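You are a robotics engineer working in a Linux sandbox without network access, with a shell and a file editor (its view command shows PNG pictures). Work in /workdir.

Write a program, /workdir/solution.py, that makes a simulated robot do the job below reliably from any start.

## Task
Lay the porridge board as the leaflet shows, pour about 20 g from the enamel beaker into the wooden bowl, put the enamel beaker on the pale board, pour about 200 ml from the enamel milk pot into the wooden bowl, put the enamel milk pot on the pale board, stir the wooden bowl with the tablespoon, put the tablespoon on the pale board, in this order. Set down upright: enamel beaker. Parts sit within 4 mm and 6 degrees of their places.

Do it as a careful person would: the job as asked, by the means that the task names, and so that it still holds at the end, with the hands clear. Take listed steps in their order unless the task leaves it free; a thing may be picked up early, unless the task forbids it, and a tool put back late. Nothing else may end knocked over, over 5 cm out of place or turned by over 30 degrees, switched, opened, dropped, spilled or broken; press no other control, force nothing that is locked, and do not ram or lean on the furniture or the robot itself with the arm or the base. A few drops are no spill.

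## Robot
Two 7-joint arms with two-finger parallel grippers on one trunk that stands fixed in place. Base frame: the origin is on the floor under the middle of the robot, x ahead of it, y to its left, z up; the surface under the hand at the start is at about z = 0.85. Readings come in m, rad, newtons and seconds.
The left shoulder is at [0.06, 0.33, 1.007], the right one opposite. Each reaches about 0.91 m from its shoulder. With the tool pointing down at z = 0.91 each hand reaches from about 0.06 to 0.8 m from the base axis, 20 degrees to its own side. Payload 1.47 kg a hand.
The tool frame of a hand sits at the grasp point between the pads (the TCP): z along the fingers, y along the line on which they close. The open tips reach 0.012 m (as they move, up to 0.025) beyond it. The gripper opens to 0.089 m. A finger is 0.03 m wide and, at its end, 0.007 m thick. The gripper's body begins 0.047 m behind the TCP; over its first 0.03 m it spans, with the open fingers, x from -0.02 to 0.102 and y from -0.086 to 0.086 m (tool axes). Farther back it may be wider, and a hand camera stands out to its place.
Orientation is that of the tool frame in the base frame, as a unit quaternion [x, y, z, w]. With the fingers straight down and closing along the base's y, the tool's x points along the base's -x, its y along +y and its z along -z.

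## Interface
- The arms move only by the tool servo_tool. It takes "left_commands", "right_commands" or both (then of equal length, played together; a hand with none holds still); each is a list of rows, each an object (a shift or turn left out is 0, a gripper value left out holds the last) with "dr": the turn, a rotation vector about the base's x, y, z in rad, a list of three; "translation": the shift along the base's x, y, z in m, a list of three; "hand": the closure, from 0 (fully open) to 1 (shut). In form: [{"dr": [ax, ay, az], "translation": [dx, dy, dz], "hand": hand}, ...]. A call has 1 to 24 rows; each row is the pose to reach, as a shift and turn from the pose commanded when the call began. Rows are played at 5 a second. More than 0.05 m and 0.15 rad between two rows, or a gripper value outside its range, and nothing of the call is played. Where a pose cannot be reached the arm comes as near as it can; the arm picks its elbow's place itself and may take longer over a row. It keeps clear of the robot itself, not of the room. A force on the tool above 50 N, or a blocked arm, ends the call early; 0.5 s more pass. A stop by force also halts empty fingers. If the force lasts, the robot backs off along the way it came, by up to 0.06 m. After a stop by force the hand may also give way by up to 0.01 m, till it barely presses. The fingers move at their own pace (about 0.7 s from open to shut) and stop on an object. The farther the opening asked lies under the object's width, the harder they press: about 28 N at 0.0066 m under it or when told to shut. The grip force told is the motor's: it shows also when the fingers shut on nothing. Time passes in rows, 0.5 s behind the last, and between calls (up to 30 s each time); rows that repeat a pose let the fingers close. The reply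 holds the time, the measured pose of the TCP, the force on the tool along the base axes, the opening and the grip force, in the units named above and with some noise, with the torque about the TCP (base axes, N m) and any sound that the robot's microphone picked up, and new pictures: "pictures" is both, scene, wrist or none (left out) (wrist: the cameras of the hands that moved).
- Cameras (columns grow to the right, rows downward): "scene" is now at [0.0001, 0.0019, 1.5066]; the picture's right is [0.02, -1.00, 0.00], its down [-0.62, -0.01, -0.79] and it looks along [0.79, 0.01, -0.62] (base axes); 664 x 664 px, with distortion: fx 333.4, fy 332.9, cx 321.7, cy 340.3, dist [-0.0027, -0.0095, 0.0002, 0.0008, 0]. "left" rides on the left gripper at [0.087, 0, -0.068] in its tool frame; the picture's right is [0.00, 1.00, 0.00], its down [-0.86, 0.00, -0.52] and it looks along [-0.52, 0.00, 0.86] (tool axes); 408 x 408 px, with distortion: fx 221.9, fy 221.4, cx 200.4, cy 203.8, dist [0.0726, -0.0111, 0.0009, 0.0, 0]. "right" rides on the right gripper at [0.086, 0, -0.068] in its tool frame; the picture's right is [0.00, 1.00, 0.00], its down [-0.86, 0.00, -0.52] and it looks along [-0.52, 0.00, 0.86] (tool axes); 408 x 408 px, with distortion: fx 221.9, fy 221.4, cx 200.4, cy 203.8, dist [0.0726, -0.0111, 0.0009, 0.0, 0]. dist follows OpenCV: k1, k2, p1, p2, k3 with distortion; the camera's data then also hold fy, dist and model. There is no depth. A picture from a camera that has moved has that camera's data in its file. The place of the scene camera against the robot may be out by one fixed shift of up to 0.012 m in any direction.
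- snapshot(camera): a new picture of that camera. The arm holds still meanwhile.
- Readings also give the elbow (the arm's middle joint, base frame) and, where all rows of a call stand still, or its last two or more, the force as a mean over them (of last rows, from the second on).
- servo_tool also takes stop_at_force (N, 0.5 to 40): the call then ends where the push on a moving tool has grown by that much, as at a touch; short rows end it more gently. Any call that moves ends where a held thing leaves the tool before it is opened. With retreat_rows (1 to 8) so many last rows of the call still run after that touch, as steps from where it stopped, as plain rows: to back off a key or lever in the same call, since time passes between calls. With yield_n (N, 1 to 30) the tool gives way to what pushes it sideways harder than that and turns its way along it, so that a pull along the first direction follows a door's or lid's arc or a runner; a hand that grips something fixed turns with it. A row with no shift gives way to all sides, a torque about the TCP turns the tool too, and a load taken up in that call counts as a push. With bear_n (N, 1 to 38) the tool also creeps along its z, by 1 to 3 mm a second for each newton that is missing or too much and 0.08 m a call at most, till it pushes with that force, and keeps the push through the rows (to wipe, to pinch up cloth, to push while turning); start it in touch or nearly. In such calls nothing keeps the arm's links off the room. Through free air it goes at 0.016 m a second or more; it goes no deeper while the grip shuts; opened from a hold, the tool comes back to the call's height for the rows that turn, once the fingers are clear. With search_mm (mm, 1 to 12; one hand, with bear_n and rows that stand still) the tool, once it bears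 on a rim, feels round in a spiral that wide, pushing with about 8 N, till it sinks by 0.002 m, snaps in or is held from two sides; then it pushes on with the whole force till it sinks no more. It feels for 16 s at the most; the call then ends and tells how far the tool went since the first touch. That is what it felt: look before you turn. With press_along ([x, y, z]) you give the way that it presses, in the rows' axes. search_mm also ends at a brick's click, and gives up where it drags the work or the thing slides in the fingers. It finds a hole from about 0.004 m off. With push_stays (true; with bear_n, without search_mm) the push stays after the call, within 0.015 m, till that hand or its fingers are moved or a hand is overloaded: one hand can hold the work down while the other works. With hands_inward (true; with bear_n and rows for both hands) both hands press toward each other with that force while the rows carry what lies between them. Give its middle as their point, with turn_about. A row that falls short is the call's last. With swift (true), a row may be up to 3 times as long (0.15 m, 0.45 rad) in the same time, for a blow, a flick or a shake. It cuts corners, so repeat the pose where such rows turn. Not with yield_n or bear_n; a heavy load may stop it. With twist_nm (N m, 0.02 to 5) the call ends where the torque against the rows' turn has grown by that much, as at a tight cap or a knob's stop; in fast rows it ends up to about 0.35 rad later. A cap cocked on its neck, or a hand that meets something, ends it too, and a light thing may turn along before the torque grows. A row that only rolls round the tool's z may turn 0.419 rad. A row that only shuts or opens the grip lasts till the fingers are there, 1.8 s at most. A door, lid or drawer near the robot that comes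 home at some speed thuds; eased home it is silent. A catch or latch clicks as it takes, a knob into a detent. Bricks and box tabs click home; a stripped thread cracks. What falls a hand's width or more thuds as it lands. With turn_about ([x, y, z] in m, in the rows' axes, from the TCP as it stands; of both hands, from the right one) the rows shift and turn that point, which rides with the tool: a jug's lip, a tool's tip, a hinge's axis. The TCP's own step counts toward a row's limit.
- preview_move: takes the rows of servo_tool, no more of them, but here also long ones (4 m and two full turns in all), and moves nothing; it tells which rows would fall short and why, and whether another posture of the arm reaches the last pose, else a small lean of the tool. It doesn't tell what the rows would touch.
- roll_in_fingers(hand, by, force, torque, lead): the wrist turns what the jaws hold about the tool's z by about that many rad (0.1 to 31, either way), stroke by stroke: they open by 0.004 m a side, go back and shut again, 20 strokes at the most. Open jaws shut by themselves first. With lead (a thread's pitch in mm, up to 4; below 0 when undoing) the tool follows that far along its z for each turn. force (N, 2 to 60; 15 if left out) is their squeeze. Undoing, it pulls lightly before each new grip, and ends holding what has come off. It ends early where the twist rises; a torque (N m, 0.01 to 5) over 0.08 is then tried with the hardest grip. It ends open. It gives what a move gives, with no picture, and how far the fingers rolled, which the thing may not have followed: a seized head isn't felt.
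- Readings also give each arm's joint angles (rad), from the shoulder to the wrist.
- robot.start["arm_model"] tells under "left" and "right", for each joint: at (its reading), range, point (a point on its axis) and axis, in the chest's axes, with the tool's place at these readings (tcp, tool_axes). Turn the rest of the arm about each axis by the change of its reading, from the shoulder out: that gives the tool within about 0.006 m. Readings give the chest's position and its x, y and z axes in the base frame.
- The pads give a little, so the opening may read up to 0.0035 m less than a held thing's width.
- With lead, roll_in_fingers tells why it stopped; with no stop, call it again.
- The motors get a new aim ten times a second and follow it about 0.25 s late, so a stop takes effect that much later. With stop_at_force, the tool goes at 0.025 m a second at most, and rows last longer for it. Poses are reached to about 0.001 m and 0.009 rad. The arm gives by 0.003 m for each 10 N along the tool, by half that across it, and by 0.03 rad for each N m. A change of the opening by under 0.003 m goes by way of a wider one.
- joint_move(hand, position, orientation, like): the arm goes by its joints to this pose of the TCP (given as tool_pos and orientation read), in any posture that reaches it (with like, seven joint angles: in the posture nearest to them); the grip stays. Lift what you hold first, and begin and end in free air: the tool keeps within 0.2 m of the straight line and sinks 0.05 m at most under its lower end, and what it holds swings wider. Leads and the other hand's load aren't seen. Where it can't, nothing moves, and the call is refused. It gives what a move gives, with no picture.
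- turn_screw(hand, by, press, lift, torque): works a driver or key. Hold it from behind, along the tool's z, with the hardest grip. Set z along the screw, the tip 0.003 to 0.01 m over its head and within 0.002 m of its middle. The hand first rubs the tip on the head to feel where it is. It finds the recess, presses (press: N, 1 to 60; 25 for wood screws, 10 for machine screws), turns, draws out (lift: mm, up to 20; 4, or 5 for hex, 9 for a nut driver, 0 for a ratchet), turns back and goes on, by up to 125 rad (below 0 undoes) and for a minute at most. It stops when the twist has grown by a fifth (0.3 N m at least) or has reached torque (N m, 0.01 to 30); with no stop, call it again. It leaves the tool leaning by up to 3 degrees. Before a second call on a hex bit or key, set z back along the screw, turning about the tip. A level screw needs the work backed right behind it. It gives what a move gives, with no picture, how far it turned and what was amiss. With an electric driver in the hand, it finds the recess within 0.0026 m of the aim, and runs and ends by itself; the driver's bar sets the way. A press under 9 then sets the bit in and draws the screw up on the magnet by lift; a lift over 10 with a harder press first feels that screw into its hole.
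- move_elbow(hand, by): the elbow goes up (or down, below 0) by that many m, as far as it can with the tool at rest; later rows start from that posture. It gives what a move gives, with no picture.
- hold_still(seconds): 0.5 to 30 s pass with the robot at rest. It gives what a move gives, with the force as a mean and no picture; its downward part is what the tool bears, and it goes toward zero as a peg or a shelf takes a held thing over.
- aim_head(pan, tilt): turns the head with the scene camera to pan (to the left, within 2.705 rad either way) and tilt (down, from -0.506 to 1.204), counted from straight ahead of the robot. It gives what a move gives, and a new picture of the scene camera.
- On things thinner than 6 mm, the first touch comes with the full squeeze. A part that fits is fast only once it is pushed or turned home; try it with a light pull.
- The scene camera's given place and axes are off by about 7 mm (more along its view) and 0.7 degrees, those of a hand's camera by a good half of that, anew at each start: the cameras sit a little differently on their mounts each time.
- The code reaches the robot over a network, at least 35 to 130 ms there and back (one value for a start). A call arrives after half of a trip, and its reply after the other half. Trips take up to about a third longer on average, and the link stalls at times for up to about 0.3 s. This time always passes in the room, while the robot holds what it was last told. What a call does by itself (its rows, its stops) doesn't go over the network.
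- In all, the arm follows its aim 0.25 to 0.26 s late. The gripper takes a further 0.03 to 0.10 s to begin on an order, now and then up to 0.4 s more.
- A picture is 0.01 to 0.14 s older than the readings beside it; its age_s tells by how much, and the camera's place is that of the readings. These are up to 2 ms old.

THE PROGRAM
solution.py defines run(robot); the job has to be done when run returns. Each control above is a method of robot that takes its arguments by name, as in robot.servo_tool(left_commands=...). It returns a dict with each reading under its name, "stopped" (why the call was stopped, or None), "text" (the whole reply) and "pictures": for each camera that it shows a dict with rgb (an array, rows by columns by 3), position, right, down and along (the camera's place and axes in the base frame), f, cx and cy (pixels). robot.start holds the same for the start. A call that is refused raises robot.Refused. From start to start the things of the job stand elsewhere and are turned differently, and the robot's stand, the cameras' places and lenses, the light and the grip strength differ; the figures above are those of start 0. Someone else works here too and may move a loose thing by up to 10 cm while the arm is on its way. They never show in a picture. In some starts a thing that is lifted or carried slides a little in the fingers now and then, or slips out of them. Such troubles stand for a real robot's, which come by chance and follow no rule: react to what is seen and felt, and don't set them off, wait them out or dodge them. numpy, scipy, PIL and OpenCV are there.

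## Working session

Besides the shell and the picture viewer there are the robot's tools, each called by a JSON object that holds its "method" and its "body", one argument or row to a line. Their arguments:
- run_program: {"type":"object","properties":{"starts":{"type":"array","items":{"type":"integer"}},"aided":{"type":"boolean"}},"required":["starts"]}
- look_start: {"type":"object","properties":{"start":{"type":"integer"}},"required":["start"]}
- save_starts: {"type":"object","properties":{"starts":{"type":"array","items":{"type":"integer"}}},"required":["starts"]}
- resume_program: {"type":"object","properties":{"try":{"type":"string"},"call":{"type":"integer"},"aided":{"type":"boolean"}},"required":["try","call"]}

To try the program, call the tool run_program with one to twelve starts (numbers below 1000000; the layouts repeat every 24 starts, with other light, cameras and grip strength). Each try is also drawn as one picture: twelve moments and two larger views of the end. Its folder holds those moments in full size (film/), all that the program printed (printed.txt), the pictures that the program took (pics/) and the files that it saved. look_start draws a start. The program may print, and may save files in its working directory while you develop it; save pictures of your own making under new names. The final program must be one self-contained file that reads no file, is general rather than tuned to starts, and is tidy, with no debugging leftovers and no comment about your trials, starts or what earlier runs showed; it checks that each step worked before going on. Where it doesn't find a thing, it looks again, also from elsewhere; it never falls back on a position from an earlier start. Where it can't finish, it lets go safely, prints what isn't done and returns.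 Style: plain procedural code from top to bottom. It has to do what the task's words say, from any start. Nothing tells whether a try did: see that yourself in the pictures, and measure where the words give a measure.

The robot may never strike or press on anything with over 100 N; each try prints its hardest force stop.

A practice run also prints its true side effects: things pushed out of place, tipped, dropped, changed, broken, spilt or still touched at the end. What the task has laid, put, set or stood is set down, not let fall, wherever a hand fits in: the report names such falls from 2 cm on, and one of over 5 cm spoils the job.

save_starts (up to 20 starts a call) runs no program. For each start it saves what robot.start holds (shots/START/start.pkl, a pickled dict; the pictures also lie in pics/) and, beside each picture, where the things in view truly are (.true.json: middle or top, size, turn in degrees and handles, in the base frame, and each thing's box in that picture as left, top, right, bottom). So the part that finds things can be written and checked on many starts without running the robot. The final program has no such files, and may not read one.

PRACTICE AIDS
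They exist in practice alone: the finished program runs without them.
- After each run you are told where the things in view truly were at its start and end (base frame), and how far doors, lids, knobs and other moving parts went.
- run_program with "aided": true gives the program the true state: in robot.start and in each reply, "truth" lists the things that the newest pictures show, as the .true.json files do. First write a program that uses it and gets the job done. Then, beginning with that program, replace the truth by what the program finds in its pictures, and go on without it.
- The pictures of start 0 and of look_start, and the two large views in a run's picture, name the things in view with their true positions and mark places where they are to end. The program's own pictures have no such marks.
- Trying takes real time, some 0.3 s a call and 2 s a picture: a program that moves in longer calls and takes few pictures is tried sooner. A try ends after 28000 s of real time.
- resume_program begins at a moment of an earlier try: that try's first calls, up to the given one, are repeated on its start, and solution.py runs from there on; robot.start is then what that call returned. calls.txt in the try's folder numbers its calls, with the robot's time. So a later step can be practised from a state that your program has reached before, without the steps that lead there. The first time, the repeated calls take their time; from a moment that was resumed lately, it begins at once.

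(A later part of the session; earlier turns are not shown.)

```bash
cd /workdir/dev; cat p3_plan.py
```

```text
# ---------------------------------------------------------------- room to move


def block(pose, low, high):
    """A box between two corners in the frame of pose, as its inverse middle pose and half sizes."""
    low, high = np.array(low), np.array(high)
    return np.linalg.inv(pose @ shift((low + high) / 2)), (high - low) / 2


def note_surroundings():
    """Keep clear of the tray, the stores, the leaflet, the hot plate and the trivet round the pale board."""
    origin = shift(*things[PALE][:2, 3], TABLE)
    state["surroundings"] = [
        block(origin, (-0.24, 0.18, 0), (0.3, 0.6, 0.065)),
        block(origin, (0.17, -0.2, 0), (0.6, 0.8, 0.6)),
        block(origin @ shift(0.03, 0, 0) @ turn(0, 0.25, 0), (0, -0.61, 0), (0.3, -0.17, 0.3)),
        block(origin, (0.09, -1.1, 0), (0.5, -0.6, 0.1)),
        block(origin, (-0.23, -1.1, 0), (-0.01, -0.67, 0.022)),
    ]


def beyond(excess):
    """Distance from a box, given by how much each coordinate exceeds its half size."""
    return np.linalg.norm(np.maximum(excess, 0), axis=-1) + np.minimum(excess.max(-1), 0)


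def gap_to_block(points, inverse, half):
    return beyond(np.abs(points @ inverse[:3, :3].T + inverse[:3, 3]) - half)


def gap_to_thing(points, name):
    pose = things[name]
    if name in SLAB:
        length, width, height, _ = SLAB[name]
        return gap_to_block(points, *block(pose, (-length / 2, -width / 2, 0), (length / 2, width / 2, height)))
    if name == SPOON:
        return gap_to_block(points, *block(pose, (-0.1, -0.018, 0), (0.1, 0.018, 0.018)))
    local = (points - pose[:3, 3]) @ pose[:3, :3]
    section = np.stack([np.hypot(local[..., 0], local[..., 1]), local[..., 2]], -1)
    wall = np.array(WALL[name])
    if name == BOWL:
        gaps = []
        for a, b in zip(np.r_[[[0, 0]], wall[:-1]], wall):
            along = np.clip((section - a) @ (b - a) / ((b - a) @ (b - a)), 0, 1)
            gaps.append(np.linalg.norm(section - a - along[..., None] * (b - a), axis=-1))
        return np.min(gaps, 0) - 0.002
    radius, height = wall.max(0)
    gap = beyond(np.abs(section - (0, height / 2)) - (radius, height / 2))
    if name == POT:
        gap = np.minimum(gap, gap_to_block(points, *block(pose, (0.05, -0.005, 0.035), (0.095, 0.005, 0.095))))
    return gap


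def gap_to_tall(points, without):
    gaps = [np.ones(points.shape[:-1])] + [gap_to_block(points, *box) for box in state["surroundings"]]
    gaps += [gap_to_thing(points, name) for name in things if name != without and name not in SLAB]
    return np.min(gaps, 0)


def gap_to_flat(points):
    return np.min([points[..., 2] - TABLE] + [gap_to_thing(points, name) for name in SLAB if name in things], 0)


def tip_reach(width):
    """How far the finger tips stand beyond the TCP at this opening."""
    return np.sqrt(0.055 ** 2 - (width / 2 - 0.009) ** 2) - 0.03


def gripper_balls(width):
    """Balls (x, y, z, radius) in the tool frame that cover the fingers, the body and the camera."""
    finger = [(0.0115, 0.0035, 0.0035, 0.0035), (0.01, 0.005, 0.018, 0.005), (0.008, 0.008, 0.034, 0.008),
              (0.003, 0.016, 0.048, 0.014), (0.003, 0.026, 0.061, 0.017)]
    balls = [(front * x, side * (width / 2 + y), tip_reach(width) - back, radius)
             for x, y, back, radius in finger for side in (-1, 1) for front in (-1, 1)]
    for side in (-1, 1):
        balls += [(0, side * 0.045, -0.08, 0.024), (0, side * 0.018, -0.068, 0.022), (0, side * 0.02, -0.115, 0.044)]
    balls += [(0, 0, -0.16, 0.048), (0, 0, -0.21, 0.05), (0, 0, -0.26, 0.055)]
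    return np.array(balls + [(0.085, 0, -0.066, 0.026), (0.066, 0, -0.105, 0.018)])


def skin(name):
    """Points on a thing's surface, in its own frame."""
    if name == SPOON:
        return np.array([(x, y, 0.008) for x, y in ((-0.1, 0), (-0.05, 0), (0, 0), (0.065, 0.02), (0.065, -0.02), (0.1, 0))])
    radii, heights = np.transpose(WALL[name])
    levels = np.linspace(0, heights[-1], 3)
    points = [ring(np.interp(z, heights, radii), z, 8 if name in JARS else 14) for z in levels]
    if name == POT:
        points.append([(0.075, 0, 0.04), (0.095, 0, 0.065), (0.075, 0, 0.092)])
    return np.concatenate(points)


def clearance(poses, width, name, grips, held):
    """Room round the gripper and its load (grips: its pose in the tool, at the poses marked held) at each pose."""
    balls = gripper_balls(width)
    points = moved(poses, balls[:, :3])
    room = (gap_to_tall(points, name) - balls[:, 3]).min(2)
    floor = (gap_to_flat(points) - balls[:, 3] * np.where(balls[:, 3] > 0.02, 1.15, 1)).min((1, 2))
    if held.any():
        load = moved(poses[:, held] @ grips[:, None], skin(name))
        room[:, held] = np.minimum(room[:, held], gap_to_tall(load, name).min(2) + 0.004)
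    return np.where(floor[:, None] < -0.0005, -1.0, room)


def crowding(room):
    """Cost of the tight spots along each way."""
    lack = np.maximum(0.025 - room, 0)
    return 70 * lack.max(1) + 150 * lack.mean(1)


def stretch(hand, poses):
    """Least distance from the shoulder to the wrist that each pose calls for."""
    model = state["arms"][hand]
    shoulder = moved(state["chest"], [model["point"][0]])[0]
    local = ((shoulder - poses[..., :3, 3])[..., None, :] @ poses[..., :3, :3])[..., 0, :]
    return np.hypot(np.hypot(local[..., 0], local[..., 1]) - 0.076, local[..., 2] + 0.247)


def choose(hand, ways, costs, width, name=None, grips=None, held=(), travel=(), least=0.004):
    """Index and cost of the best of the ways that the arm can follow with room to spare, or None.

    held lists the waypoints that are approached with the thing in the fingers, travel those that are
    approached with more room to spare.
    """
    joints = read(hand, "joint angles")
    ways, costs = np.asarray(ways), np.array(costs, float)
    grips = np.broadcast_to(np.eye(4) if grips is None else grips, (len(ways), 4, 4))
    reach = stretch(hand, ways).max(1)
    costs += 30 * np.maximum(reach - 0.6, 0)
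    order = np.argsort(costs)
    order = order[reach[order] < 0.641]
    low, high = np.transpose(state["arms"][hand]["range"])
    begin = chain(hand, joints[None])[0]
    for first in range(0, min(len(order), 4000), 800):
        group = order[first:first + 800]
        room = clearance(ways[group], width, name, grips[group], np.isin(np.arange(ways.shape[1]), held))
        ranked = np.argsort(costs[group] + crowding(room))
        group = group[ranked[room[ranked].min(1) > least]]
        for batch in np.array_split(group, 1 + len(group) // 100)[:3]:
            if not len(batch):
                continue
            poses, legs = between(np.concatenate([np.tile(begin, (len(batch), 1, 1, 1)), ways[batch]], 1), 0.03, 0.15)
            trail, misses, places = follow(hand, joints, poses)
            room = clearance(poses, width, name, grips[batch], np.isin(legs, held)) - 0.012 * np.isin(legs, travel)
            forearm = np.stack([places[:, :, 3] * part + places[:, :, 5] * (1 - part) for part in (0, 0.33, 0.67, 1)], 2)
            arm_room = np.minimum(gap_to_tall(forearm, None), forearm[..., 2] - TABLE).min((1, 2)) - 0.065
            margin = np.minimum(trail - low, high - trail).min((1, 2))
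            motion = np.linalg.norm(np.diff(trail, axis=1), axis=2)
            total = (costs[batch] + crowding(room) + 3 * np.maximum(0.4 - margin, 0)
                     + 0.1 * motion.sum(1) + 3 * np.maximum(motion.max(1, initial=0) - 0.3, 0)
                     + 8 * np.maximum(0.12 - arm_room, 0))
            good = (misses.max(1) < 0.0015) & (room.min(1) > least) & (arm_room > 0.02) & (margin > 0.07)
            if good.any():
                best = np.argmin(np.where(good, total, np.inf))
                debug("chose", hand, name, "cost %.2f room %.3f arm %.3f margin %.2f jerk %.2f reach %.3f of %d" % (
                    total[best], room[best].min(), arm_room[best], margin[best], motion[best].max(initial=0), reach[batch[best]], good.sum()))
                return batch[best], total[best]
    debug("no way", hand, name, len(ways), len(order))
    return None


def rest(hand):
    """Raise the hand, draw it back, and put the arm into its resting posture."""
    if np.abs(read(hand, "joint angles") - RESTING).max() < 0.15:
        return
    goal, pose = chain(hand, RESTING[None])[0][0], tool(hand)
    if pose[0, 3] > 0.45 or pose[2, 3] < 1.08:
        ways, costs = [], []
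        level = pointing(bearing(hand, pose[:3, 3]), 0.5)
        for rise in (0.1, 0.03):
            for x, aside, part in np.reshape(np.meshgrid((0.42, 0.5), (0.0, 0.3, 0.7), (0.0, 0.4, 1.0)), (3, -1)).T:
                back = turn(part * turn_between(pose, level)) @ pose
                back[:3, 3] = (min(pose[0, 3], x), (1 - aside) * pose[1, 3] + aside * goal[1, 3], max(pose[2, 3], 1.1))
                ways.append([shift(np.clip(1.05 - pose[2, 3], 0, rise) * UP) @ pose, back])
                costs.append(5 * x + 0.5 * part - 3 * rise)
        best = choose(hand, ways, costs, float(read(hand, "width")), least=-0.005)
        move(hand, ways[best[0]] if best else [shift(max(1.1 - pose[2, 3], 0) * UP) @ pose])
    call("joint_move", hand=hand, position=goal[:3, 3].tolist(),
         orientation=Rotation.from_matrix(goal[:3, :3]).as_quat().tolist(), like=RESTING.tolist())
```

```bash
cd /workdir/dev; cat p4_see.py
```

```text
# ---------------------------------------------------------------- how things look

# Range of log(red / green), log(green / blue) and log brightness of each colour, counted from the table's.
COLOURS = {
    "brown": ((0.23, 0.12, -1.4), (0.36, 0.28, -0.45)),
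    "pale": ((0.055, 0.13, -0.7), (0.13, 0.22, 0.5)),
    "orange": ((0.33, 0.3, -2.5), (0.95, 0.95, -0.2)),
    "red": ((0.6, -0.35, -2.0), (2.5, 0.05, 0.1)),
    "ochre": ((0.24, 0.42, -0.85), (0.36, 0.62, 0.3)),
    "filling": ((0.2, -0.25, -2.2), (1.8, 0.45, -0.45)),
    "cream": ((0.03, 0.05, -1.0), (0.2, 0.15, 1.0)),
    "white": ((-0.02, -0.02, -0.45), (0.05, 0.07, 1.0)),
    "black": ((-0.2, -0.2, -4.0), (0.25, 0.15, -1.0)),
}
SOFT = np.array([0.04, 0.04, 0.2])
LAYERS = [*COLOURS, "light", "least light", "warmth", "least warmth", "busy"]
DIRECTIONS = 6
CAMERA_DOUBT = (0.008, 0.008, 0.012, 0.015, 0.015, 0.015)
# Borders that run round a thing: radius, height, whether on its top (else on its wall), and whether it gets
# lighter (1) or darker (-1) outward or upward there, or either (0).
JAR_SEAMS = ((0.0225, 0.052, True, 0), (0.0226, 0.0432, False, 1), (0.024, 0.0325, False, -1), (0.024, 0.013, False, 1))
SEAMS = {
    BEAKER: ((0.0283, 0.0845, True, 1), (0.0255, 0.084, True, -1)),
    POT: ((0.055, 0.0985, True, 1),),
    RASPBERRY: JAR_SEAMS,
    HAZELNUT: JAR_SEAMS,
}
# The spoon's handle from its end to its neck, as (x, half width, height).
HANDLE = ((-0.099, 0.002, 0.004), (-0.094, 0.008, 0.004), (-0.082, 0.01, 0.004), (-0.05, 0.0068, 0.009),
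          (-0.02, 0.004, 0.015), (0.01, 0.003, 0.0185), (0.028, 0.003, 0.015))


def slab_ring(name, z):
    length, width, _, radius = SLAB[name]
    points = ring(radius, z, 32) @ turn(0, 0, np.pi / 32)[:3, :3]
    return points + np.sign(points) * (length / 2 - radius, width / 2 - radius, 0)


def shapes_of(name):
    """Convex shapes whose silhouettes show as edges; the main one first."""
    if name == BOARD:
        discs = [ring(0.017, 0.0005, 24) + RECESS[jar] for jar in JARS]
        return [np.r_[slab_ring(name, 0), slab_ring(name, SLAB[name][2])], *discs]
    if name == PALE:
        return [slab_ring(name, SLAB[name][2])]
    if name == SPOON:
        handle = [(x, side * y, z) for x, y, z in HANDLE for side in (-1, 1)]
        return [ring(1, 1, 24) * (0.034, 0.02, 0.014) + (0.065, 0, 0), np.array(handle)]
    return [np.concatenate([ring(*level) for level in WALL[name]])]


def patch(colour, weight, tops=(), sides=()):
    """Points of one colour and their normals: level points, and rings (radius, height) on a wall."""
    walls = [ring(radius, z, 16) for radius, z in sides]
    normals = [np.tile(UP * np.sign(top[0, 2] - 1e-4), (len(top), 1)) for top in tops] + [ring(1, 0, 16)] * len(walls)
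    return colour, weight, np.concatenate([*tops, *walls]), np.concatenate(normals)


def patches_of(name):
    """The thing's coloured patches; the one that sets it off from its surroundings first."""
    if name in SLAB:
        length, width, height, _ = SLAB[name]
        border = np.array([(x * (length / 2 - 0.01), y * (width / 2 - 0.01), height) for x in np.linspace(-1, 1, 9)
                           for y in np.linspace(-1, 1, 5) if max(abs(x), abs(y)) == 1])
        if name == PALE:
            return [patch("pale", 1.5, [border, border * (0.5, 0.4, 1)])]
        discs = [patch(colour, 0.5, [ring(0.009, 0, 6) + RECESS[jar]]) for jar, colour in zip(JARS, ("red", "ochre"))]
        return [patch("brown", 1.5, [border]), *discs]
    if name == BOWL:
        return [patch("orange", 2, [ring(0.071, 0.061, 20)], [(0.07, 0.04), (-0.068, 0.046)])]
    if name == POT:
        return [patch("black", 1.5, [ring(0.05, 0.094, 20)]), patch("red", 0.5, sides=[(0.051, 0.03), (0.051, 0.07)])]
    if name == BEAKER:
        return [patch("white", 0.5, sides=[(0.024, 0.03), (0.026, 0.065)])]
    if name in JARS:
        return [patch("red" if name == RASPBERRY else "ochre", 1.5, [ring(0.017, 0.052, 10), ring(0.008, 0.052, 3)],
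                      [(0.0225, 0.047)]),
                patch("cream", 1, sides=[(0.024, 0.0175), (0.024, 0.028)]),
                patch("filling", 0.5, [ring(0.014, 0, 6)], [(0.024, 0.007)])]
    return []


def streaks_of(name):
    """Lines with less light or warmth than what lies on both sides: their points, and the steps to the sides."""
    if name == BEAKER:
        return [("warmth", 2, ring(0.0265, 0.0845, 20), ring(0.005, 0, 20))]
    if name == SPOON:
        x, half, z = np.transpose(HANDLE)
        along = np.linspace(-0.09, 0.02, 12)
        spine, across = np.c_[along, 0 * along, np.interp(along, x, z)], np.outer(np.interp(along, x, half) + 0.01, (0, 1, 0))
        hollow = ring(1, 1, 10) * (0.024, 0.012, 0.012) + (0.065, 0, 0)
        return [("light", 0.7, spine, across), ("light", 0.7, hollow, np.tile((0, 0.04, 0), (10, 1)))]
    return []


SHAPES = {name: shapes_of(name) for name in NAMES}
PATCHES = {name: patches_of(name) for name in NAMES}
STREAKS = {name: streaks_of(name) for name in NAMES}


# ---------------------------------------------------------------- pictures


def take_picture(camera):
    raw = state["robot"].snapshot(camera=camera)["pictures"][camera]
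    return develop(raw, camera)


def develop(raw, camera):
    """The picture undistorted, with its camera's data, where the arms were, and how well each pixel matches
    each colour and each direction of edge."""
    matrix = np.array([[raw["f"], 0, raw["cx"]], [0, raw.get("fy", raw["f"]), raw["cy"]], [0, 0, 1]])
    size = raw["rgb"].shape[1::-1]
    lookup = cv2.initUndistortRectifyMap(matrix, np.array(raw.get("dist", np.zeros(5))), None, matrix, size, cv2.CV_32FC1)
    rgb = cv2.GaussianBlur(cv2.remap(raw["rgb"].astype(np.float32), *lookup, cv2.INTER_CUBIC), (0, 0), 0.7)
    inside = cv2.erode(cv2.remap(np.ones(size[::-1], np.uint8), *lookup, cv2.INTER_NEAREST), np.ones((7, 7)),
                       borderValue=0)
    pose = shift(raw["position"])
    pose[:3, :3] = Rotation.from_matrix(np.c_[raw["right"], raw["down"], raw["along"]]).as_matrix()

    logs = np.log(np.maximum(rgb, 0) + 8)
    tones = cv2.transform(logs, np.array([[1, -1, 0], [0, 1, -1], [1 / 3, 1 / 3, 1 / 3]]))
    samples = tones[::4, ::4].reshape(-1, 3)
    samples = samples[samples[:, 2] >= min(np.log(60), np.median(samples[:, 2]))]
    grey = np.zeros(3)
    for spread in (0.12, 0.08, 0.05, 0.05):
        weights = np.exp(-0.5 * ((samples[:, :2] - grey[:2]) ** 2).sum(1) / spread ** 2) + 1e-9
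        grey = weights @ samples / weights.sum()
    tones = ((tones - grey) / SOFT).astype(np.float32)
    layers = []
    for low, high in COLOURS.values():
        excess = tones - np.clip(tones, np.float32(low / SOFT), np.float32(high / SOFT))
        layers.append(np.exp(-0.5 * cv2.transform(excess * excess, np.ones((1, 3)))))
    across, down = cv2.Sobel(logs, -1, 1, 0, scale=1 / 8), cv2.Sobel(logs, -1, 0, 1, scale=1 / 8)
    xx, xy, yy = (cv2.transform(a * b, np.ones((1, 3)) / 3) for a, b in ((across, across), (across, down), (down, down)))
    for layer in ((logs[..., 0] - 2) / 3.6, (logs[..., 0] - logs[..., 2] + 0.4) / 0.9):
        layers += [layer, cv2.erode(layer, np.ones((3, 3)))]
    layers.append(np.sqrt(xx + yy) / 0.05 - 0.3)
    for angle in np.arange(DIRECTIONS) * np.pi / DIRECTIONS:
        c, s = float(np.cos(2 * angle)), float(np.sin(2 * angle))
        strength = np.sqrt(np.maximum((xx - yy) * c + 2 * xy * s - 0.3 * (xx + yy), 0))
        layers.append(cv2.GaussianBlur(cv2.dilate(np.minimum(strength / 0.05, 1), np.ones((2, 2))), (0, 0), 0.8))
    return {"camera": camera, "pose": pose, "matrix": matrix, "rgb": rgb, "inside": inside,
            "grain": np.dstack([xx - yy, 2 * xy]) / (xx + yy + 0.001)[..., None],
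            "layers": np.array([np.uint8(255 * np.clip(layer, 0, 1)) for layer in layers]),
            "arms": [part for hand in HANDS for part in arm_parts(hand, hand != camera)]}


def nudge(change):
    return shift(change[:3]) @ turn(change[3:])


def eye(picture, error=None):
    """Pose of the picture's camera, with its mounting error put right."""
    return picture["pose"] @ nudge(state["errors"][picture["camera"]] if error is None else error)


def lens(picture, error=None):
    return picture["matrix"] @ np.linalg.inv(eye(picture, error))[:3]


def pixels(view, points):
    seen = points @ view[:, :3].T + view[:, 3]
    return seen[..., :2] / np.maximum(seen[..., 2:], 0.01)


def outline(view, shape, gap, most=400):
    """Points on a convex shape's silhouette, evenly spaced in the picture, and their outward normals there."""
    flat = pixels(view, shape)
    first = cv2.convexHull(flat.astype(np.float32), returnPoints=False).ravel()
    second = np.append(first[1:], first[0])
    sides = flat[second] - flat[first]
    lengths = np.hypot(*sides.T) + 1e-9
    ends = np.cumsum(lengths)
    way = np.linspace(0, ends[-1], int(np.clip(ends[-1] / gap, 4, most)), endpoint=False)
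    side = np.searchsorted(ends, way, "right")
    rest = ((ends[side] - way) / lengths[side])[:, None]
    return shape[first[side]] * rest + shape[second[side]] * (1 - rest), (sides / lengths[:, None])[side, ::-1] * (1, -1)


def seams(view, name, count):
    """For each seam, its points that face the camera, their normals in the picture, and its change of light."""
    place, found = np.linalg.solve(view[:, :3], -view[:, 3]), []
    for radius, z, on_top, change in SEAMS.get(name, ()):
        points, outward = ring(radius, z, count), ring(1, 0, count)
        facing, across = (UP, outward) if on_top else (outward, UP)
        shown = ((place - points) * facing).sum(1) > 0.2 * np.linalg.norm(place - points, axis=1)
        spots = pixels(view, points)
        normals = (pixels(view, points + 1e-4 * np.cross(UP, outward)) - spots)[:, ::-1] * (1, -1)
        normals *= np.sign(((pixels(view, points + 1e-4 * across) - spots) * normals).sum(1, keepdims=True))
        if shown.sum() >= 3:
            found.append((points[shown], (normals / (np.linalg.norm(normals, axis=1, keepdims=True) + 1e-9))[shown], change))
    return found


def contours(view, name):
    """Points on a thing's silhouettes and seams, their normals in the picture, and their changes of light."""
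    traces = [(*outline(view, shape, 4, 400 if name in SLAB else 80), 0) for shape in SHAPES[name]] + seams(view, name, 48)
    points, normals = (np.concatenate([trace[k] for trace in traces]) for k in (0, 1))
    return points, normals, np.concatenate([np.full(len(trace[0]), trace[2]) for trace in traces])


def grain_at(picture, spots):
    """Direction of the edges at n x m spots, as vectors of twice the angle whose length tells their strength."""
    spots = np.float32(spots)
    return cv2.remap(picture["grain"], spots[..., 0], spots[..., 1], cv2.INTER_LINEAR)


def paint_out(mask, view, points):
    if (points @ view[2, :3] + view[2, 3]).max() > 0.03:
        hull = cv2.convexHull(np.int32(np.clip(pixels(view, points), -4000, 4000)))
        cv2.fillConvexPoly(mask, hull, 0)
        cv2.polylines(mask, [hull], True, 0, 5)


def open_view(picture, name, pose=None):
    """Mask of the pixels in which neither an arm nor another thing hides the named thing at this pose."""
    mask, view, place = picture["inside"].copy(), lens(picture), eye(picture)[:3, 3]
    for part in picture["arms"]:
        paint_out(mask, view, part)
    for each, its_pose in things.items():
        if each != name and each not in SLAB:
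            shapes = [moved(its_pose, shape) for shape in SHAPES[each]]
            nearer = pose is None or name in SLAB or (
                np.linalg.norm(shapes[0].mean(0) - place) < np.linalg.norm(middle(name, pose) - place))
            for shape in shapes if nearer else ():
                paint_out(mask, view, shape)
        elif name == SPOON and each in SLAB:
            edge = moved(its_pose, slab_ring(each, 0.004))
            for side in zip(edge, np.roll(edge, 1, 0)):
                paint_out(mask, view, np.r_[side, np.add(side, 0.012 * UP)])
    return mask


def arm_parts(hand, whole):
    """Convex parts of an arm as it stands: those that its own camera sees, or all of them."""
    def section(x, near, far, z):
        return [(front * x, y, z) for front in (-1, 1) for y in (near, far)]

    tip, half = tip_reach(read(hand, "width")), read(hand, "width") / 2
    pad = section(0.015, half, half + 0.007, tip) + section(0.016, half, half + 0.015, tip - 0.04)
    link = section(0.018, half, half + 0.033, tip - 0.04) + section(0.019, 0.005, 0.07, -0.075)
    parts = [np.array(part) * (1, side, 1) for part in (pad, link) for side in (-1, 1)]
    parts.append(section(0.046, -0.07, 0.07, -0.083) + section(0.04, -0.07, 0.07, -0.095))
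    if not whole:
        return [moved(tool(hand), part) for part in parts]
    parts.append(np.r_[ring(0.06, -0.08, 8), ring(0.065, -0.3, 8)])
    parts.append(np.r_[ring(0.03, -0.045, 6), ring(0.03, -0.11, 6)] + (0.08, 0, 0))
    joints = chain(hand, read(hand, "joint angles")[None])[1][0]
    ball = np.r_[ring(0.055, -0.055, 6), ring(0.08, 0, 6), ring(0.055, 0.055, 6)]
    return [moved(tool(hand), part) for part in parts] + [np.r_[ball + joints[k], ball + joints[k + 2]] for k in (1, 3)]


def middle(name, pose):
    return pose[:3, 3] + pose[:3, 2] * (WALL[name][-1][1] / 2 if name in WALL else 0.008)


def gather(image, spots):
    """Flat indices of an image's pixels; pixels beyond it go to its border."""
    spots = np.clip(np.rint(spots).astype(int), 0, np.array(image.shape[:-3:-1]) - 1)
    return spots[..., 1] * image.shape[-1] + spots[..., 0]


def likeness(name, pose, picture, mask, slides=np.zeros((1, 3))):
    """How much the picture looks like the thing at pose, slid by each of slides, and the share of it in view."""
    view, centre = lens(picture), middle(name, pose)
    place = (eye(picture)[:3, 3] - pose[:3, 3]) @ pose[:3, :3]
    offsets = (pixels(view, centre + slides) - pixels(view, centre))[:, None]
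    view = view @ pose

    def sample(layer, spots):
        index = gather(mask, spots + offsets)
        layer = LAYERS.index(layer) if isinstance(layer, str) else layer
        return picture["layers"].ravel()[index + layer * mask.size] / np.float32(255), mask.ravel()[index]

    signs = []
    traces = [(*outline(view, shape, 3, 28), 0) for shape in SHAPES[name]] + seams(view, name, 20)
    margin = max(3.0, (0.008 if name in WALL else 0.014) * picture["matrix"][0, 0] / np.linalg.norm(place))
    for number, (points, normals, change) in enumerate(traces):
        spots = pixels(view, points)
        direction = np.rint(np.arctan2(normals[:, 1], normals[:, 0]) / np.pi * DIRECTIONS).astype(int) % DIRECTIONS
        match, free = sample(len(LAYERS) + direction, spots)
        if change and name in JARS:
            match = np.clip(25 * change * (sample("light", spots + 1.3 * normals)[0] - sample("light", spots - 1.3 * normals)[0]), 0, 1)
        signs.append((match, free, 1.0 if number == 0 or name == SPOON else 0.3))
        if name == SPOON or (number == 0 and name != BEAKER):
            match, free = sample("busy" if name == SPOON else PATCHES[name][0][0], spots + margin * normals)
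            signs.append((1 - match, free, 1.0))
    for colour, weight, points, facing in PATCHES[name]:
        shown = ((place - points) * facing).sum(1) > 0.2 * np.linalg.norm(place - points, axis=1)
        if shown.sum() >= 3:
            signs.append((*sample(colour, pixels(view, points[shown])), weight))
    for layer, weight, points, across in STREAKS[name]:
        spots = pixels(view, points)
        steps = pixels(view, points + across) - spots
        steps *= np.maximum(1, 2.5 / (np.linalg.norm(steps, axis=1, keepdims=True) + 1e-6))
        sides = np.minimum(sample(layer, spots + steps)[0], sample(layer, spots - steps)[0])
        least, free = sample("least " + layer, spots)
        signs.append((np.clip((sides - least) * 40 - 0.35, 0, 1), free, weight))
    debug_signs(signs)
    weights = sum(weight for _, _, weight in signs)
    total = sum(weight * np.log(0.04 + 0.96 * np.where(free, match, 0.4).mean(1)) for match, free, weight in signs)
    return np.exp(total / weights), sum(weight * free.mean(1) for _, free, weight in signs) / weights


def edges_near(picture, mask, spots, normals, changes, reach):
    """The strongest edge of the right kind across each spot, whether there is one, and whether the spot is in view."""
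    steps = np.arange(-int(2 * reach) - 2, int(2 * reach) + 3) / 2
    profile = 0
    for aside in (-1.2, 0, 1.2):
        line = np.float32((spots + aside * normals[:, ::-1] * (-1, 1))[:, None] + normals[:, None] * steps[:, None])
        profile = profile + cv2.remap(picture["rgb"], line[..., 0], line[..., 1], cv2.INTER_CUBIC) / 3
    rise, steps = profile[:, 2:] - profile[:, :-2], steps[1:-1]
    slope = np.linalg.norm(rise, axis=2) * (rise.sum(2) * changes[:, None] >= 0)
    free = mask.ravel()[gather(mask, spots[:, None] + normals[:, None] * steps[1:-1, None])] > 0
    peaks = (slope[:, 1:-1] >= slope[:, :-2]) & (slope[:, 1:-1] >= slope[:, 2:]) & (slope[:, 1:-1] > 4) & free
    best = np.argmax(peaks * slope[:, 1:-1] * np.exp(-0.5 * (steps[1:-1] / reach) ** 2), 1) + 1
    before, top, after = (slope[np.arange(len(best)), best + k] for k in (-1, 0, 1))
    distance = steps[best] + 0.25 * (before - after) / np.minimum(before - 2 * top + after, -1e-6)
    shown = free[:, free.shape[1] // 2]
    return spots + normals * distance[:, None], shown & peaks.any(1), shown


def fit(poses, pictures, freedom, reaches=(0.004, 0.003, 0.002), cameras=(), pivots=()):
    """Poses (a dict by name) that lay the things' outlines on the pictures' edges; mends the named cameras too.

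    freedom gives how far each pose may plausibly change along and about the axes of its pivot (the thing's
    middle unless given), and reaches how far each round looks for edges. Also returns the share of the
    outlines in view that lies on an edge.
    """
    names = list(poses)
    scale = np.concatenate([freedom[name] for name in names] + [CAMERA_DOUBT] * len(cameras))
    values = np.concatenate([np.zeros(6 * len(names))] + [state["errors"][camera] for camera in cameras])
    pivots = {name: shift(middle(name, np.eye(4))) for name in names} | dict(pivots)

    def placed(name, change):
        return poses[name] @ pivots[name] @ nudge(change) @ np.linalg.inv(pivots[name])

    def view_of(picture, name, own):
        return lens(picture, own[6:] if len(own) > 6 else None) @ placed(name, own[:6])

    sights = []
    for picture in pictures:
        for number, name in enumerate(names):
            blocks = [number] + [len(names) + k for k, camera in enumerate(cameras) if camera == picture["camera"]]
            sights.append((picture, name, open_view(picture, name, poses[name]), (6 * np.c_[blocks] + range(6)).ravel()))
    for reach in reaches:
        gaps, slopes, in_view = [np.zeros(0)], [np.zeros((0, len(values)))], 0
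        for picture, name, mask, columns in sights:
            view = view_of(picture, name, values[columns])
            depth = view[2] @ np.append(middle(name, np.eye(4)), 1)
            if depth < 0.03:
                continue
            points, normals, changes = contours(view, name)
            spots, zoom = pixels(view, points), picture["matrix"][0, 0] / depth
            found, good, free = edges_near(picture, mask, spots, normals, changes, np.clip(reach * zoom, 1.5, 10 if cameras else 25))
            in_view += free.sum()
            across = normals[good] / np.hypot(0.9, 0.0006 * zoom)
            slope = np.zeros((good.sum(), len(values)))
            for column, change in zip(columns, np.diag(1e-3 * scale[columns])):
                changed = pixels(view_of(picture, name, values[columns] + change), points[good])
                slope[:, column] = 1e3 * ((changed - spots[good]) * across).sum(1)
            gaps.append(((spots - found)[good] * across).sum(1))
            slopes.append(slope)
        gaps, slopes, step = np.concatenate(gaps), np.concatenate(slopes), np.zeros(len(values))
        for _ in range(12):
            weighted = slopes.T / (1 + ((gaps + slopes @ step) / max(0.4, 100 * reach)) ** 2)
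            step = -np.linalg.solve(weighted @ slopes + np.eye(len(values)), weighted @ gaps + values / scale)
        values = values + step * scale
    state["errors"].update(zip(cameras, values.reshape(-1, 6)[len(names):]))
    agreed = (np.abs(gaps + slopes @ step) < 0.8).sum() / max(in_view, 25)
    return {name: placed(name, change) for name, change in zip(names, values.reshape(-1, 6))}, agreed
```

```bash
cd /workdir/dev; cat p5_find.py p6_look.py
```

```text
# ---------------------------------------------------------------- finding things


def support(name, points):
    """Height of the surface on which the thing would stand at each of the points."""
    heights = np.full(len(points), TABLE)
    for slab in SLAB:
        if slab in things and name not in SLAB:
            local = moved(np.linalg.inv(things[slab]), points)[:, :2]
            heights[(np.abs(local) < np.array(SLAB[slab][:2]) / 2).all(1)] = TABLE + SLAB[slab][2]
            if slab == BOARD and name in RECESS:
                heights[np.linalg.norm(local - RECESS[name][:2], axis=1) < 0.008] = TABLE + RECESS[name][2]
    return heights


def stances(name):
    """The ways in which a thing may lie on a surface, with its middle over the origin."""
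    if name in (BOARD, PALE, SPOON):
        return [turn(0, 0, yaw) for yaw in degrees(range(0, 180 if name == PALE else 360, 10))]
    lying = shift(0, 0, 0.024) @ turn(0, np.pi / 2, 0) @ shift(0, 0, -0.026)
    return [np.eye(4)] + [turn(0, 0, yaw) @ lying for yaw in degrees(range(0, 360, 30)) if name in JARS]


def freedom(name):
    """How far a first guess at a resting thing's pose may be out, along and about its own axes."""
    if name in JARS:
        return 0.01, 0.01, 0.006, 0.15, 0.15, 1e-6
    return 0.02, 0.02, 1e-6, 1e-6, 1e-6, 1e-6 if name in WALL else 0.1


def hunt(name, picture, mask, area):
    """The few poses within an area (two corners) at which the picture looks most like the thing."""
    step = 0.012 if name in SLAB else 0.006 if name in (BOWL, POT) else 0.004
    (x0, y0), (x1, y1) = area
    grid = np.mgrid[x0:x1:step, y0:y1:step, 0:1].reshape(3, -1).T
    grid[:, 2] = support(name, grid)
    view, distance = lens(picture), np.linalg.norm(grid - eye(picture)[:3, 3], axis=1).min()
    centres = grid + middle(name, np.eye(4))
    spots, size = pixels(view, centres), mask.shape[0]
    hopeful = (centres @ view[2, :3] + view[2, 3] > 0.04) & (np.abs(spots - size / 2) < 0.55 * size).all(1)
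    radius = WALL[name][-1][0] + 0.006 if name in WALL else 0.08 if name in SLAB else 0.015
    width = int(min(2 * radius * picture["matrix"][0, 0] / distance, 120)) + 1
    telling = picture["layers"][LAYERS.index("busy" if STREAKS[name] else PATCHES[name][0][0])]
    hopeful &= cv2.dilate(telling * mask, np.ones((width, width))).ravel()[gather(mask, spots)] > 120
    for box in state["surroundings"]:
        hopeful &= gap_to_block(centres, *box) > 0.005
    grid = grid[hopeful]
    tiles = np.floor(grid[:, :2] / np.clip(0.17 * distance, 0.024, 0.12)) @ (1000, 1)
    found = []
    for tile in np.unique(tiles):
        places = grid[tiles == tile]
        centre = places.mean(0)
        for stance in stances(name):
            scores, shares = likeness(name, shift(centre) @ stance, picture, mask, places - centre)
            best = np.argmax(scores * (shares > 0.35))
            found.append((scores[best] * (shares[best] > 0.35), shift(places[best]) @ stance))
    poses = []
    for _, pose in sorted(found, key=lambda entry: -entry[0])[:60]:
        if all(apart(pose, kept) > 0.025 or np.linalg.norm(turn_between(pose, kept)) > 1 for kept in poses):
            poses.append(pose)
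    return poses[:3]


def rating(name, pose, pictures, masks, slides=np.zeros((1, 3))):
    """Likeness over all pictures that show the place, for each slide."""
    total, weight = 0.0, 0.0
    for picture, mask in zip(pictures, masks):
        if (lens(picture) @ np.append(middle(name, pose), 1))[2] > 0.03:
            scores, shares = likeness(name, pose, picture, mask, slides)
            total, weight = total + scores * shares ** 2, weight + shares ** 2
    return (total + 0.3 * 0.02) / (weight + 0.02) * np.ones(len(slides))


def polish(name, pose, pictures, masks, free):
    """The pose near this one that the pictures are most like, and how like it they are."""
    axes = [axis for axis in (3, 4, 5) if free[axis] > 0.05]
    slides = np.mgrid[-2:3, -2:3, 0:1].reshape(3, -1).T * (0.005 if name in SLAB else 0.003)
    for scale in (1.0, 0.6, 0.3):
        pivot = shift(middle(name, np.eye(4)))
        angles = np.eye(6)[axes] * scale * (0.22 if name in JARS else 0.07)
        tries = [pose] + [pose @ pivot @ nudge(change) @ np.linalg.inv(pivot) for change in np.r_[angles, -angles]]
        scores = np.array([rating(name, each, pictures, masks, slides * scale) for each in tries])
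        which, slide = np.unravel_index(np.argmax(scores), scores.shape)
        pose = shift(slides[slide] * scale) @ tries[which]
    return pose, scores.max()


def with_handle(pose, pictures):
    """The pot's pose, turned to where its red handle shows."""
    handle = np.array([(0.07, 0, 0.087), (0.078, 0, 0.085), (0.085, 0, 0.079), (0.09, 0, 0.066), (0.085, 0, 0.05)])
    yaws = degrees(range(0, 360, 3))
    points = moved(np.array([pose @ turn(0, 0, yaw) for yaw in yaws]), handle)
    votes = np.zeros(len(yaws))
    for picture in pictures:
        mask, view = open_view(picture, POT, pose), lens(picture)
        paint_out(mask, view, moved(pose, SHAPES[POT][0]))
        index = gather(mask, pixels(view, points))
        red = picture["layers"][LAYERS.index("red")].ravel()[index] / 255
        votes += np.where(mask.ravel()[index], red, 0.35).mean(1)
    votes = sum(np.roll(votes, k) * (3 - abs(k)) for k in range(-2, 3))
    return pose @ turn(0, 0, yaws[np.argmax(votes)])


def upright(name, pose):
    """The pose set straight on the surface under it."""
    centre = middle(name, pose)
    return standing(*centre[:2], support(name, centre[None])[0], yaw_of(pose))


def may_lean(name, pose):
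    """Whether a jar is on an edge of one of the boards or of a recess."""
    centre = middle(name, pose)
    recesses = moved(things[BOARD], [RECESS[jar] for jar in JARS])
    return (np.ptp(support(name, centre + ring(0.03, 0, 12))) > 0
            or np.linalg.norm((recesses - centre)[:, :2], axis=1).min() < 0.05)


def sharpen(name, pose, pictures, masks):
    """A resting thing's pose fitted to the pictures' edges; a jar may also lie or lean."""
    if name in JARS and tilt_of(pose) > 0.7:
        return fit({name: polish(name, pose, pictures, masks, freedom(name))[0]}, pictures, {name: freedom(name)})[0][name]
    level, free = pose, freedom(BOWL if name in JARS else name)
    for _ in range(2):
        level = polish(name, upright(name, level), pictures, masks, free)[0]
    poses, agreed = fit({name: level}, pictures, {name: free})
    level = poses[name]
    if name in JARS and may_lean(name, level):
        top = shift(WALL[name][-1][1] * UP)
        starts = [pose] + [shift(0.003 * UP) @ level @ top @ turn(lean) @ np.linalg.inv(top) for lean in ring(0.25, 0, 6)]
        poses, score = max((fit({name: start}, pictures, {name: freedom(name)}) for start in starts), key=lambda each: each[1])
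        debug("   lean", round(np.degrees(tilt_of(poses[name])), 1), round(score, 2), round(agreed, 2))
        if tilt_of(poses[name]) > np.radians(7) and score > agreed + 0.1:
            return poses[name]
    return with_handle(level, pictures) if name == POT else level


def find(name, pictures, area=None, guess=None, scouts=None, least=LIKE_ENOUGH):
    """Pose of a thing that the pictures show, at a guessed pose or anywhere in an area; else None.

    The area is searched in the scouts, or else in all of the pictures.
    """
    masks = [open_view(picture, name) for picture in pictures]
    guesses = [] if guess is None else [guess]
    for picture in (scouts or pictures) if area else ():
        mask = open_view(picture, name)
        guesses += [polish(name, pose, [picture], [mask], freedom(name))[0] for pose in hunt(name, picture, mask, area)]
    guesses.sort(key=lambda pose: -rating(name, pose, pictures, masks)[0])
    best, best_score = None, least
    for pose in guesses[:3]:
        pose = sharpen(name, pose, pictures, masks)
        score = rating(name, pose, pictures, masks)[0]
        debug("   rated", name, round(score, 2), middle(name, pose), round(np.degrees(yaw_of(pose))), round(np.degrees(tilt_of(pose))))
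        if score > best_score:
            best, best_score = pose, score
    return best
# ---------------------------------------------------------------- looking round


def bearing(hand, point):
    """Direction from the hand's shoulder to a point."""
    return np.arctan2(point[1] - 0.33 * SIDE[hand], point[0] - 0.06)


def around(point, reach):
    return np.asarray(point[:2]) - reach, np.asarray(point[:2]) + reach


def look(hand, point, distance=0.25, yaw=None, lean=30, name=None):
    """Picture of a point from the hand's camera, as nearly from the asked side as the arm can manage.

    With a name, views in which other things would hide that thing are avoided.
    """
    yaw = bearing(hand, point) if yaw is None else yaw
    ways, costs = [], []
    for aside in (0, 20, -20, 40, -40, 70, -70):
        for more in (0, 10, -10, 20, -20, 30):
            pose = pointing(yaw + np.radians(aside), np.radians(lean + more))
            sight = pose[:3, :3] @ (-0.36, 0, 0.93)
            pose[:3, 3] = point - pose[:3, :3] @ CAMERA - distance * sight
            hidden = name and gap_to_tall(point - np.outer(np.arange(0.02, distance, 0.01), sight), name).min() < 0.01
            ways.append([pose])
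            costs.append(abs(aside) / 30 + abs(more) / 20 + 2 * bool(hidden))
    for _ in range(2):
        best = choose(hand, ways, costs, OPEN, least=0.008)
        if best and move(hand, ways[best[0]], width=OPEN):
            return take_picture(hand)
        rest(hand)
    return None


def sweep(hand):
    """Points from whose views the hand's camera covers its half of the worktop."""
    return [np.array([x, y * SIDE[hand], TABLE]) for x, y in ((0.66, 0.11), (0.66, 0.34), (0.46, 0.34))]


def search(name, hand=None):
    """Find a thing with the hands' cameras, where it was last and then all over; return the picture of it."""
    last = middle(name, things[name]) if name in things else None
    views = [(each, point, 0.33, None) for each in HANDS for point in sweep(each) + [np.array([0.4, 0.1 * SIDE[each], TABLE])]]
    if last is not None:
        hand = hand or ("left" if last[1] > -0.05 else "right")
        views.sort(key=lambda view: np.linalg.norm(view[1] - last))
        views = [(hand, last, 0.25, None), (hand, last, 0.33, bearing(hand, last) - 0.8 * SIDE[hand])] + views
    for hand, point, distance, yaw in views:
        rest(other(hand))
        picture = look(hand, point, distance, yaw, name=name)
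        if picture is None:
            continue
        pose = find(name, [picture], guess=things[name], least=SURE[name]) if name in things else None
        pose = find(name, [picture], around(point, 0.2)) if pose is None else pose
        if pose is not None:
            things[name] = pose
            return picture
    raise Trouble(f"the {name} is nowhere to be seen")


def locate(name, hand=None):
    """Find a thing and measure its pose from three sides; return the pictures."""
    for _ in range(3):
        pictures = [search(name, hand)]
        hand, point = pictures[0]["camera"], middle(name, things[name])
        for aside in (-0.7, 0.6):
            yaw = bearing(hand, point) + aside * SIDE[hand]
            pictures.append(look(hand, point, 0.22 if name in JARS else 0.25, yaw, 62 if name in JARS else 45, name))
        pictures = [picture for picture in pictures if picture]
        pose = find(name, pictures, guess=things[name])
        if pose is not None:
            things[name] = pose
            if not missing(name, pictures[-1], 0.55):
                break
    debug("located", name, versus(name))
    return pictures


def find_boards():
    """Find both boards with the head's camera, turning the head if need be."""
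    for pan, tilt in ((0.0, 0.8), (0.3, 0.6), (-0.3, 0.6), (0.0, 1.0)):
        call("aim_head", pan=pan, tilt=tilt)
        overview = take_picture("scene")
        poses = {name: find(name, [overview], WORKTOP) for name in SLAB}
        if all(pose is not None for pose in poses.values()):
            things.update(poses)
            return overview
    raise Trouble("the two boards are not to be seen")


def survey():
    """Learn how the cameras sit on their mounts, from many views of the boards, and where everything is."""
    for _ in range(3):
        for hand in HANDS:
            rest(hand)
        things.clear()
        state["surroundings"] = []
        overview = find_boards()
        note_surroundings()
        pictures = []
        for hand in HANDS:
            for yaw, lean, distance in ((-1.8, 40, 0.27), (-0.9, 25, 0.3), (0.0, 45, 0.33)):
                pictures.append(look(hand, things[BOARD][:3, 3], distance, yaw * SIDE[hand], lean))
            pictures += [look(hand, point, 0.3) for point in sweep(hand)]
            rest(hand)
        pictures = [picture for picture in pictures if picture]
        if calibrate([overview] + pictures):
            break
    else:
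        raise Trouble("the cameras do not agree on where the boards are")
    note_surroundings()
    for name in NAMES[2:]:
        pose = find(name, [overview] + pictures, WORKTOP, scouts=[overview], least=SURE[name])
        pose = find(name, pictures, WORKTOP) if pose is None else pose
        if pose is not None:
            things[name] = pose
    calibrate([overview] + pictures, (0.004, 0.003, 0.002))
    for name in NAMES:
        if name not in things:
            search(name)


def calibrate(pictures, reaches=(0.028, 0.02, 0.012, 0.006, 0.003, 0.003)):
    """Fit the cameras' mounts together with the boards; tell whether all pictures agree with the result."""
    boards = {name: things[name] for name in SLAB}
    things.update(fit(boards, pictures, {name: freedom(name) for name in SLAB}, reaches, (*HANDS, "scene"))[0])
    debug("calibrated", {k: np.round(v, 4) for k, v in state["errors"].items()})
    return not any(missing(BOARD, picture, 0.75) for picture in pictures)


def missing(name, picture, least=0.45):
    """Whether the picture has a free view of the thing's place and does not show the thing there."""
    if (lens(picture) @ np.append(middle(name, things[name]), 1))[2] < 0.03:
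        return False
    score, share = likeness(name, things[name], picture, open_view(picture, name, things[name]))
    debug("   there?", name, picture["camera"], "%.2f %.2f" % (score[0], share[0])) if score[0] < least + 0.15 and share[0] > 0.5 else None
    return share[0] > 0.6 and score[0] < least * (0.5 + 0.5 * share[0])


def keep_track():
    """Check in the head's picture that everything is where it was, and follow what has been moved."""
    overview = take_picture("scene")
    for name in NAMES:
        if name != state["held"] and missing(name, overview, LIKE_STILL[name]):
            pose = find(name, [overview], around(middle(name, things[name]), 0.13), least=SURE[name])
            debug("moved:", name, None if pose is None else middle(name, pose))
            if pose is not None and apart(pose, things[name]) > 0.006:
                things[name] = pose
            if state["held"] is None:
                rest(locate(name)[0]["camera"])
```

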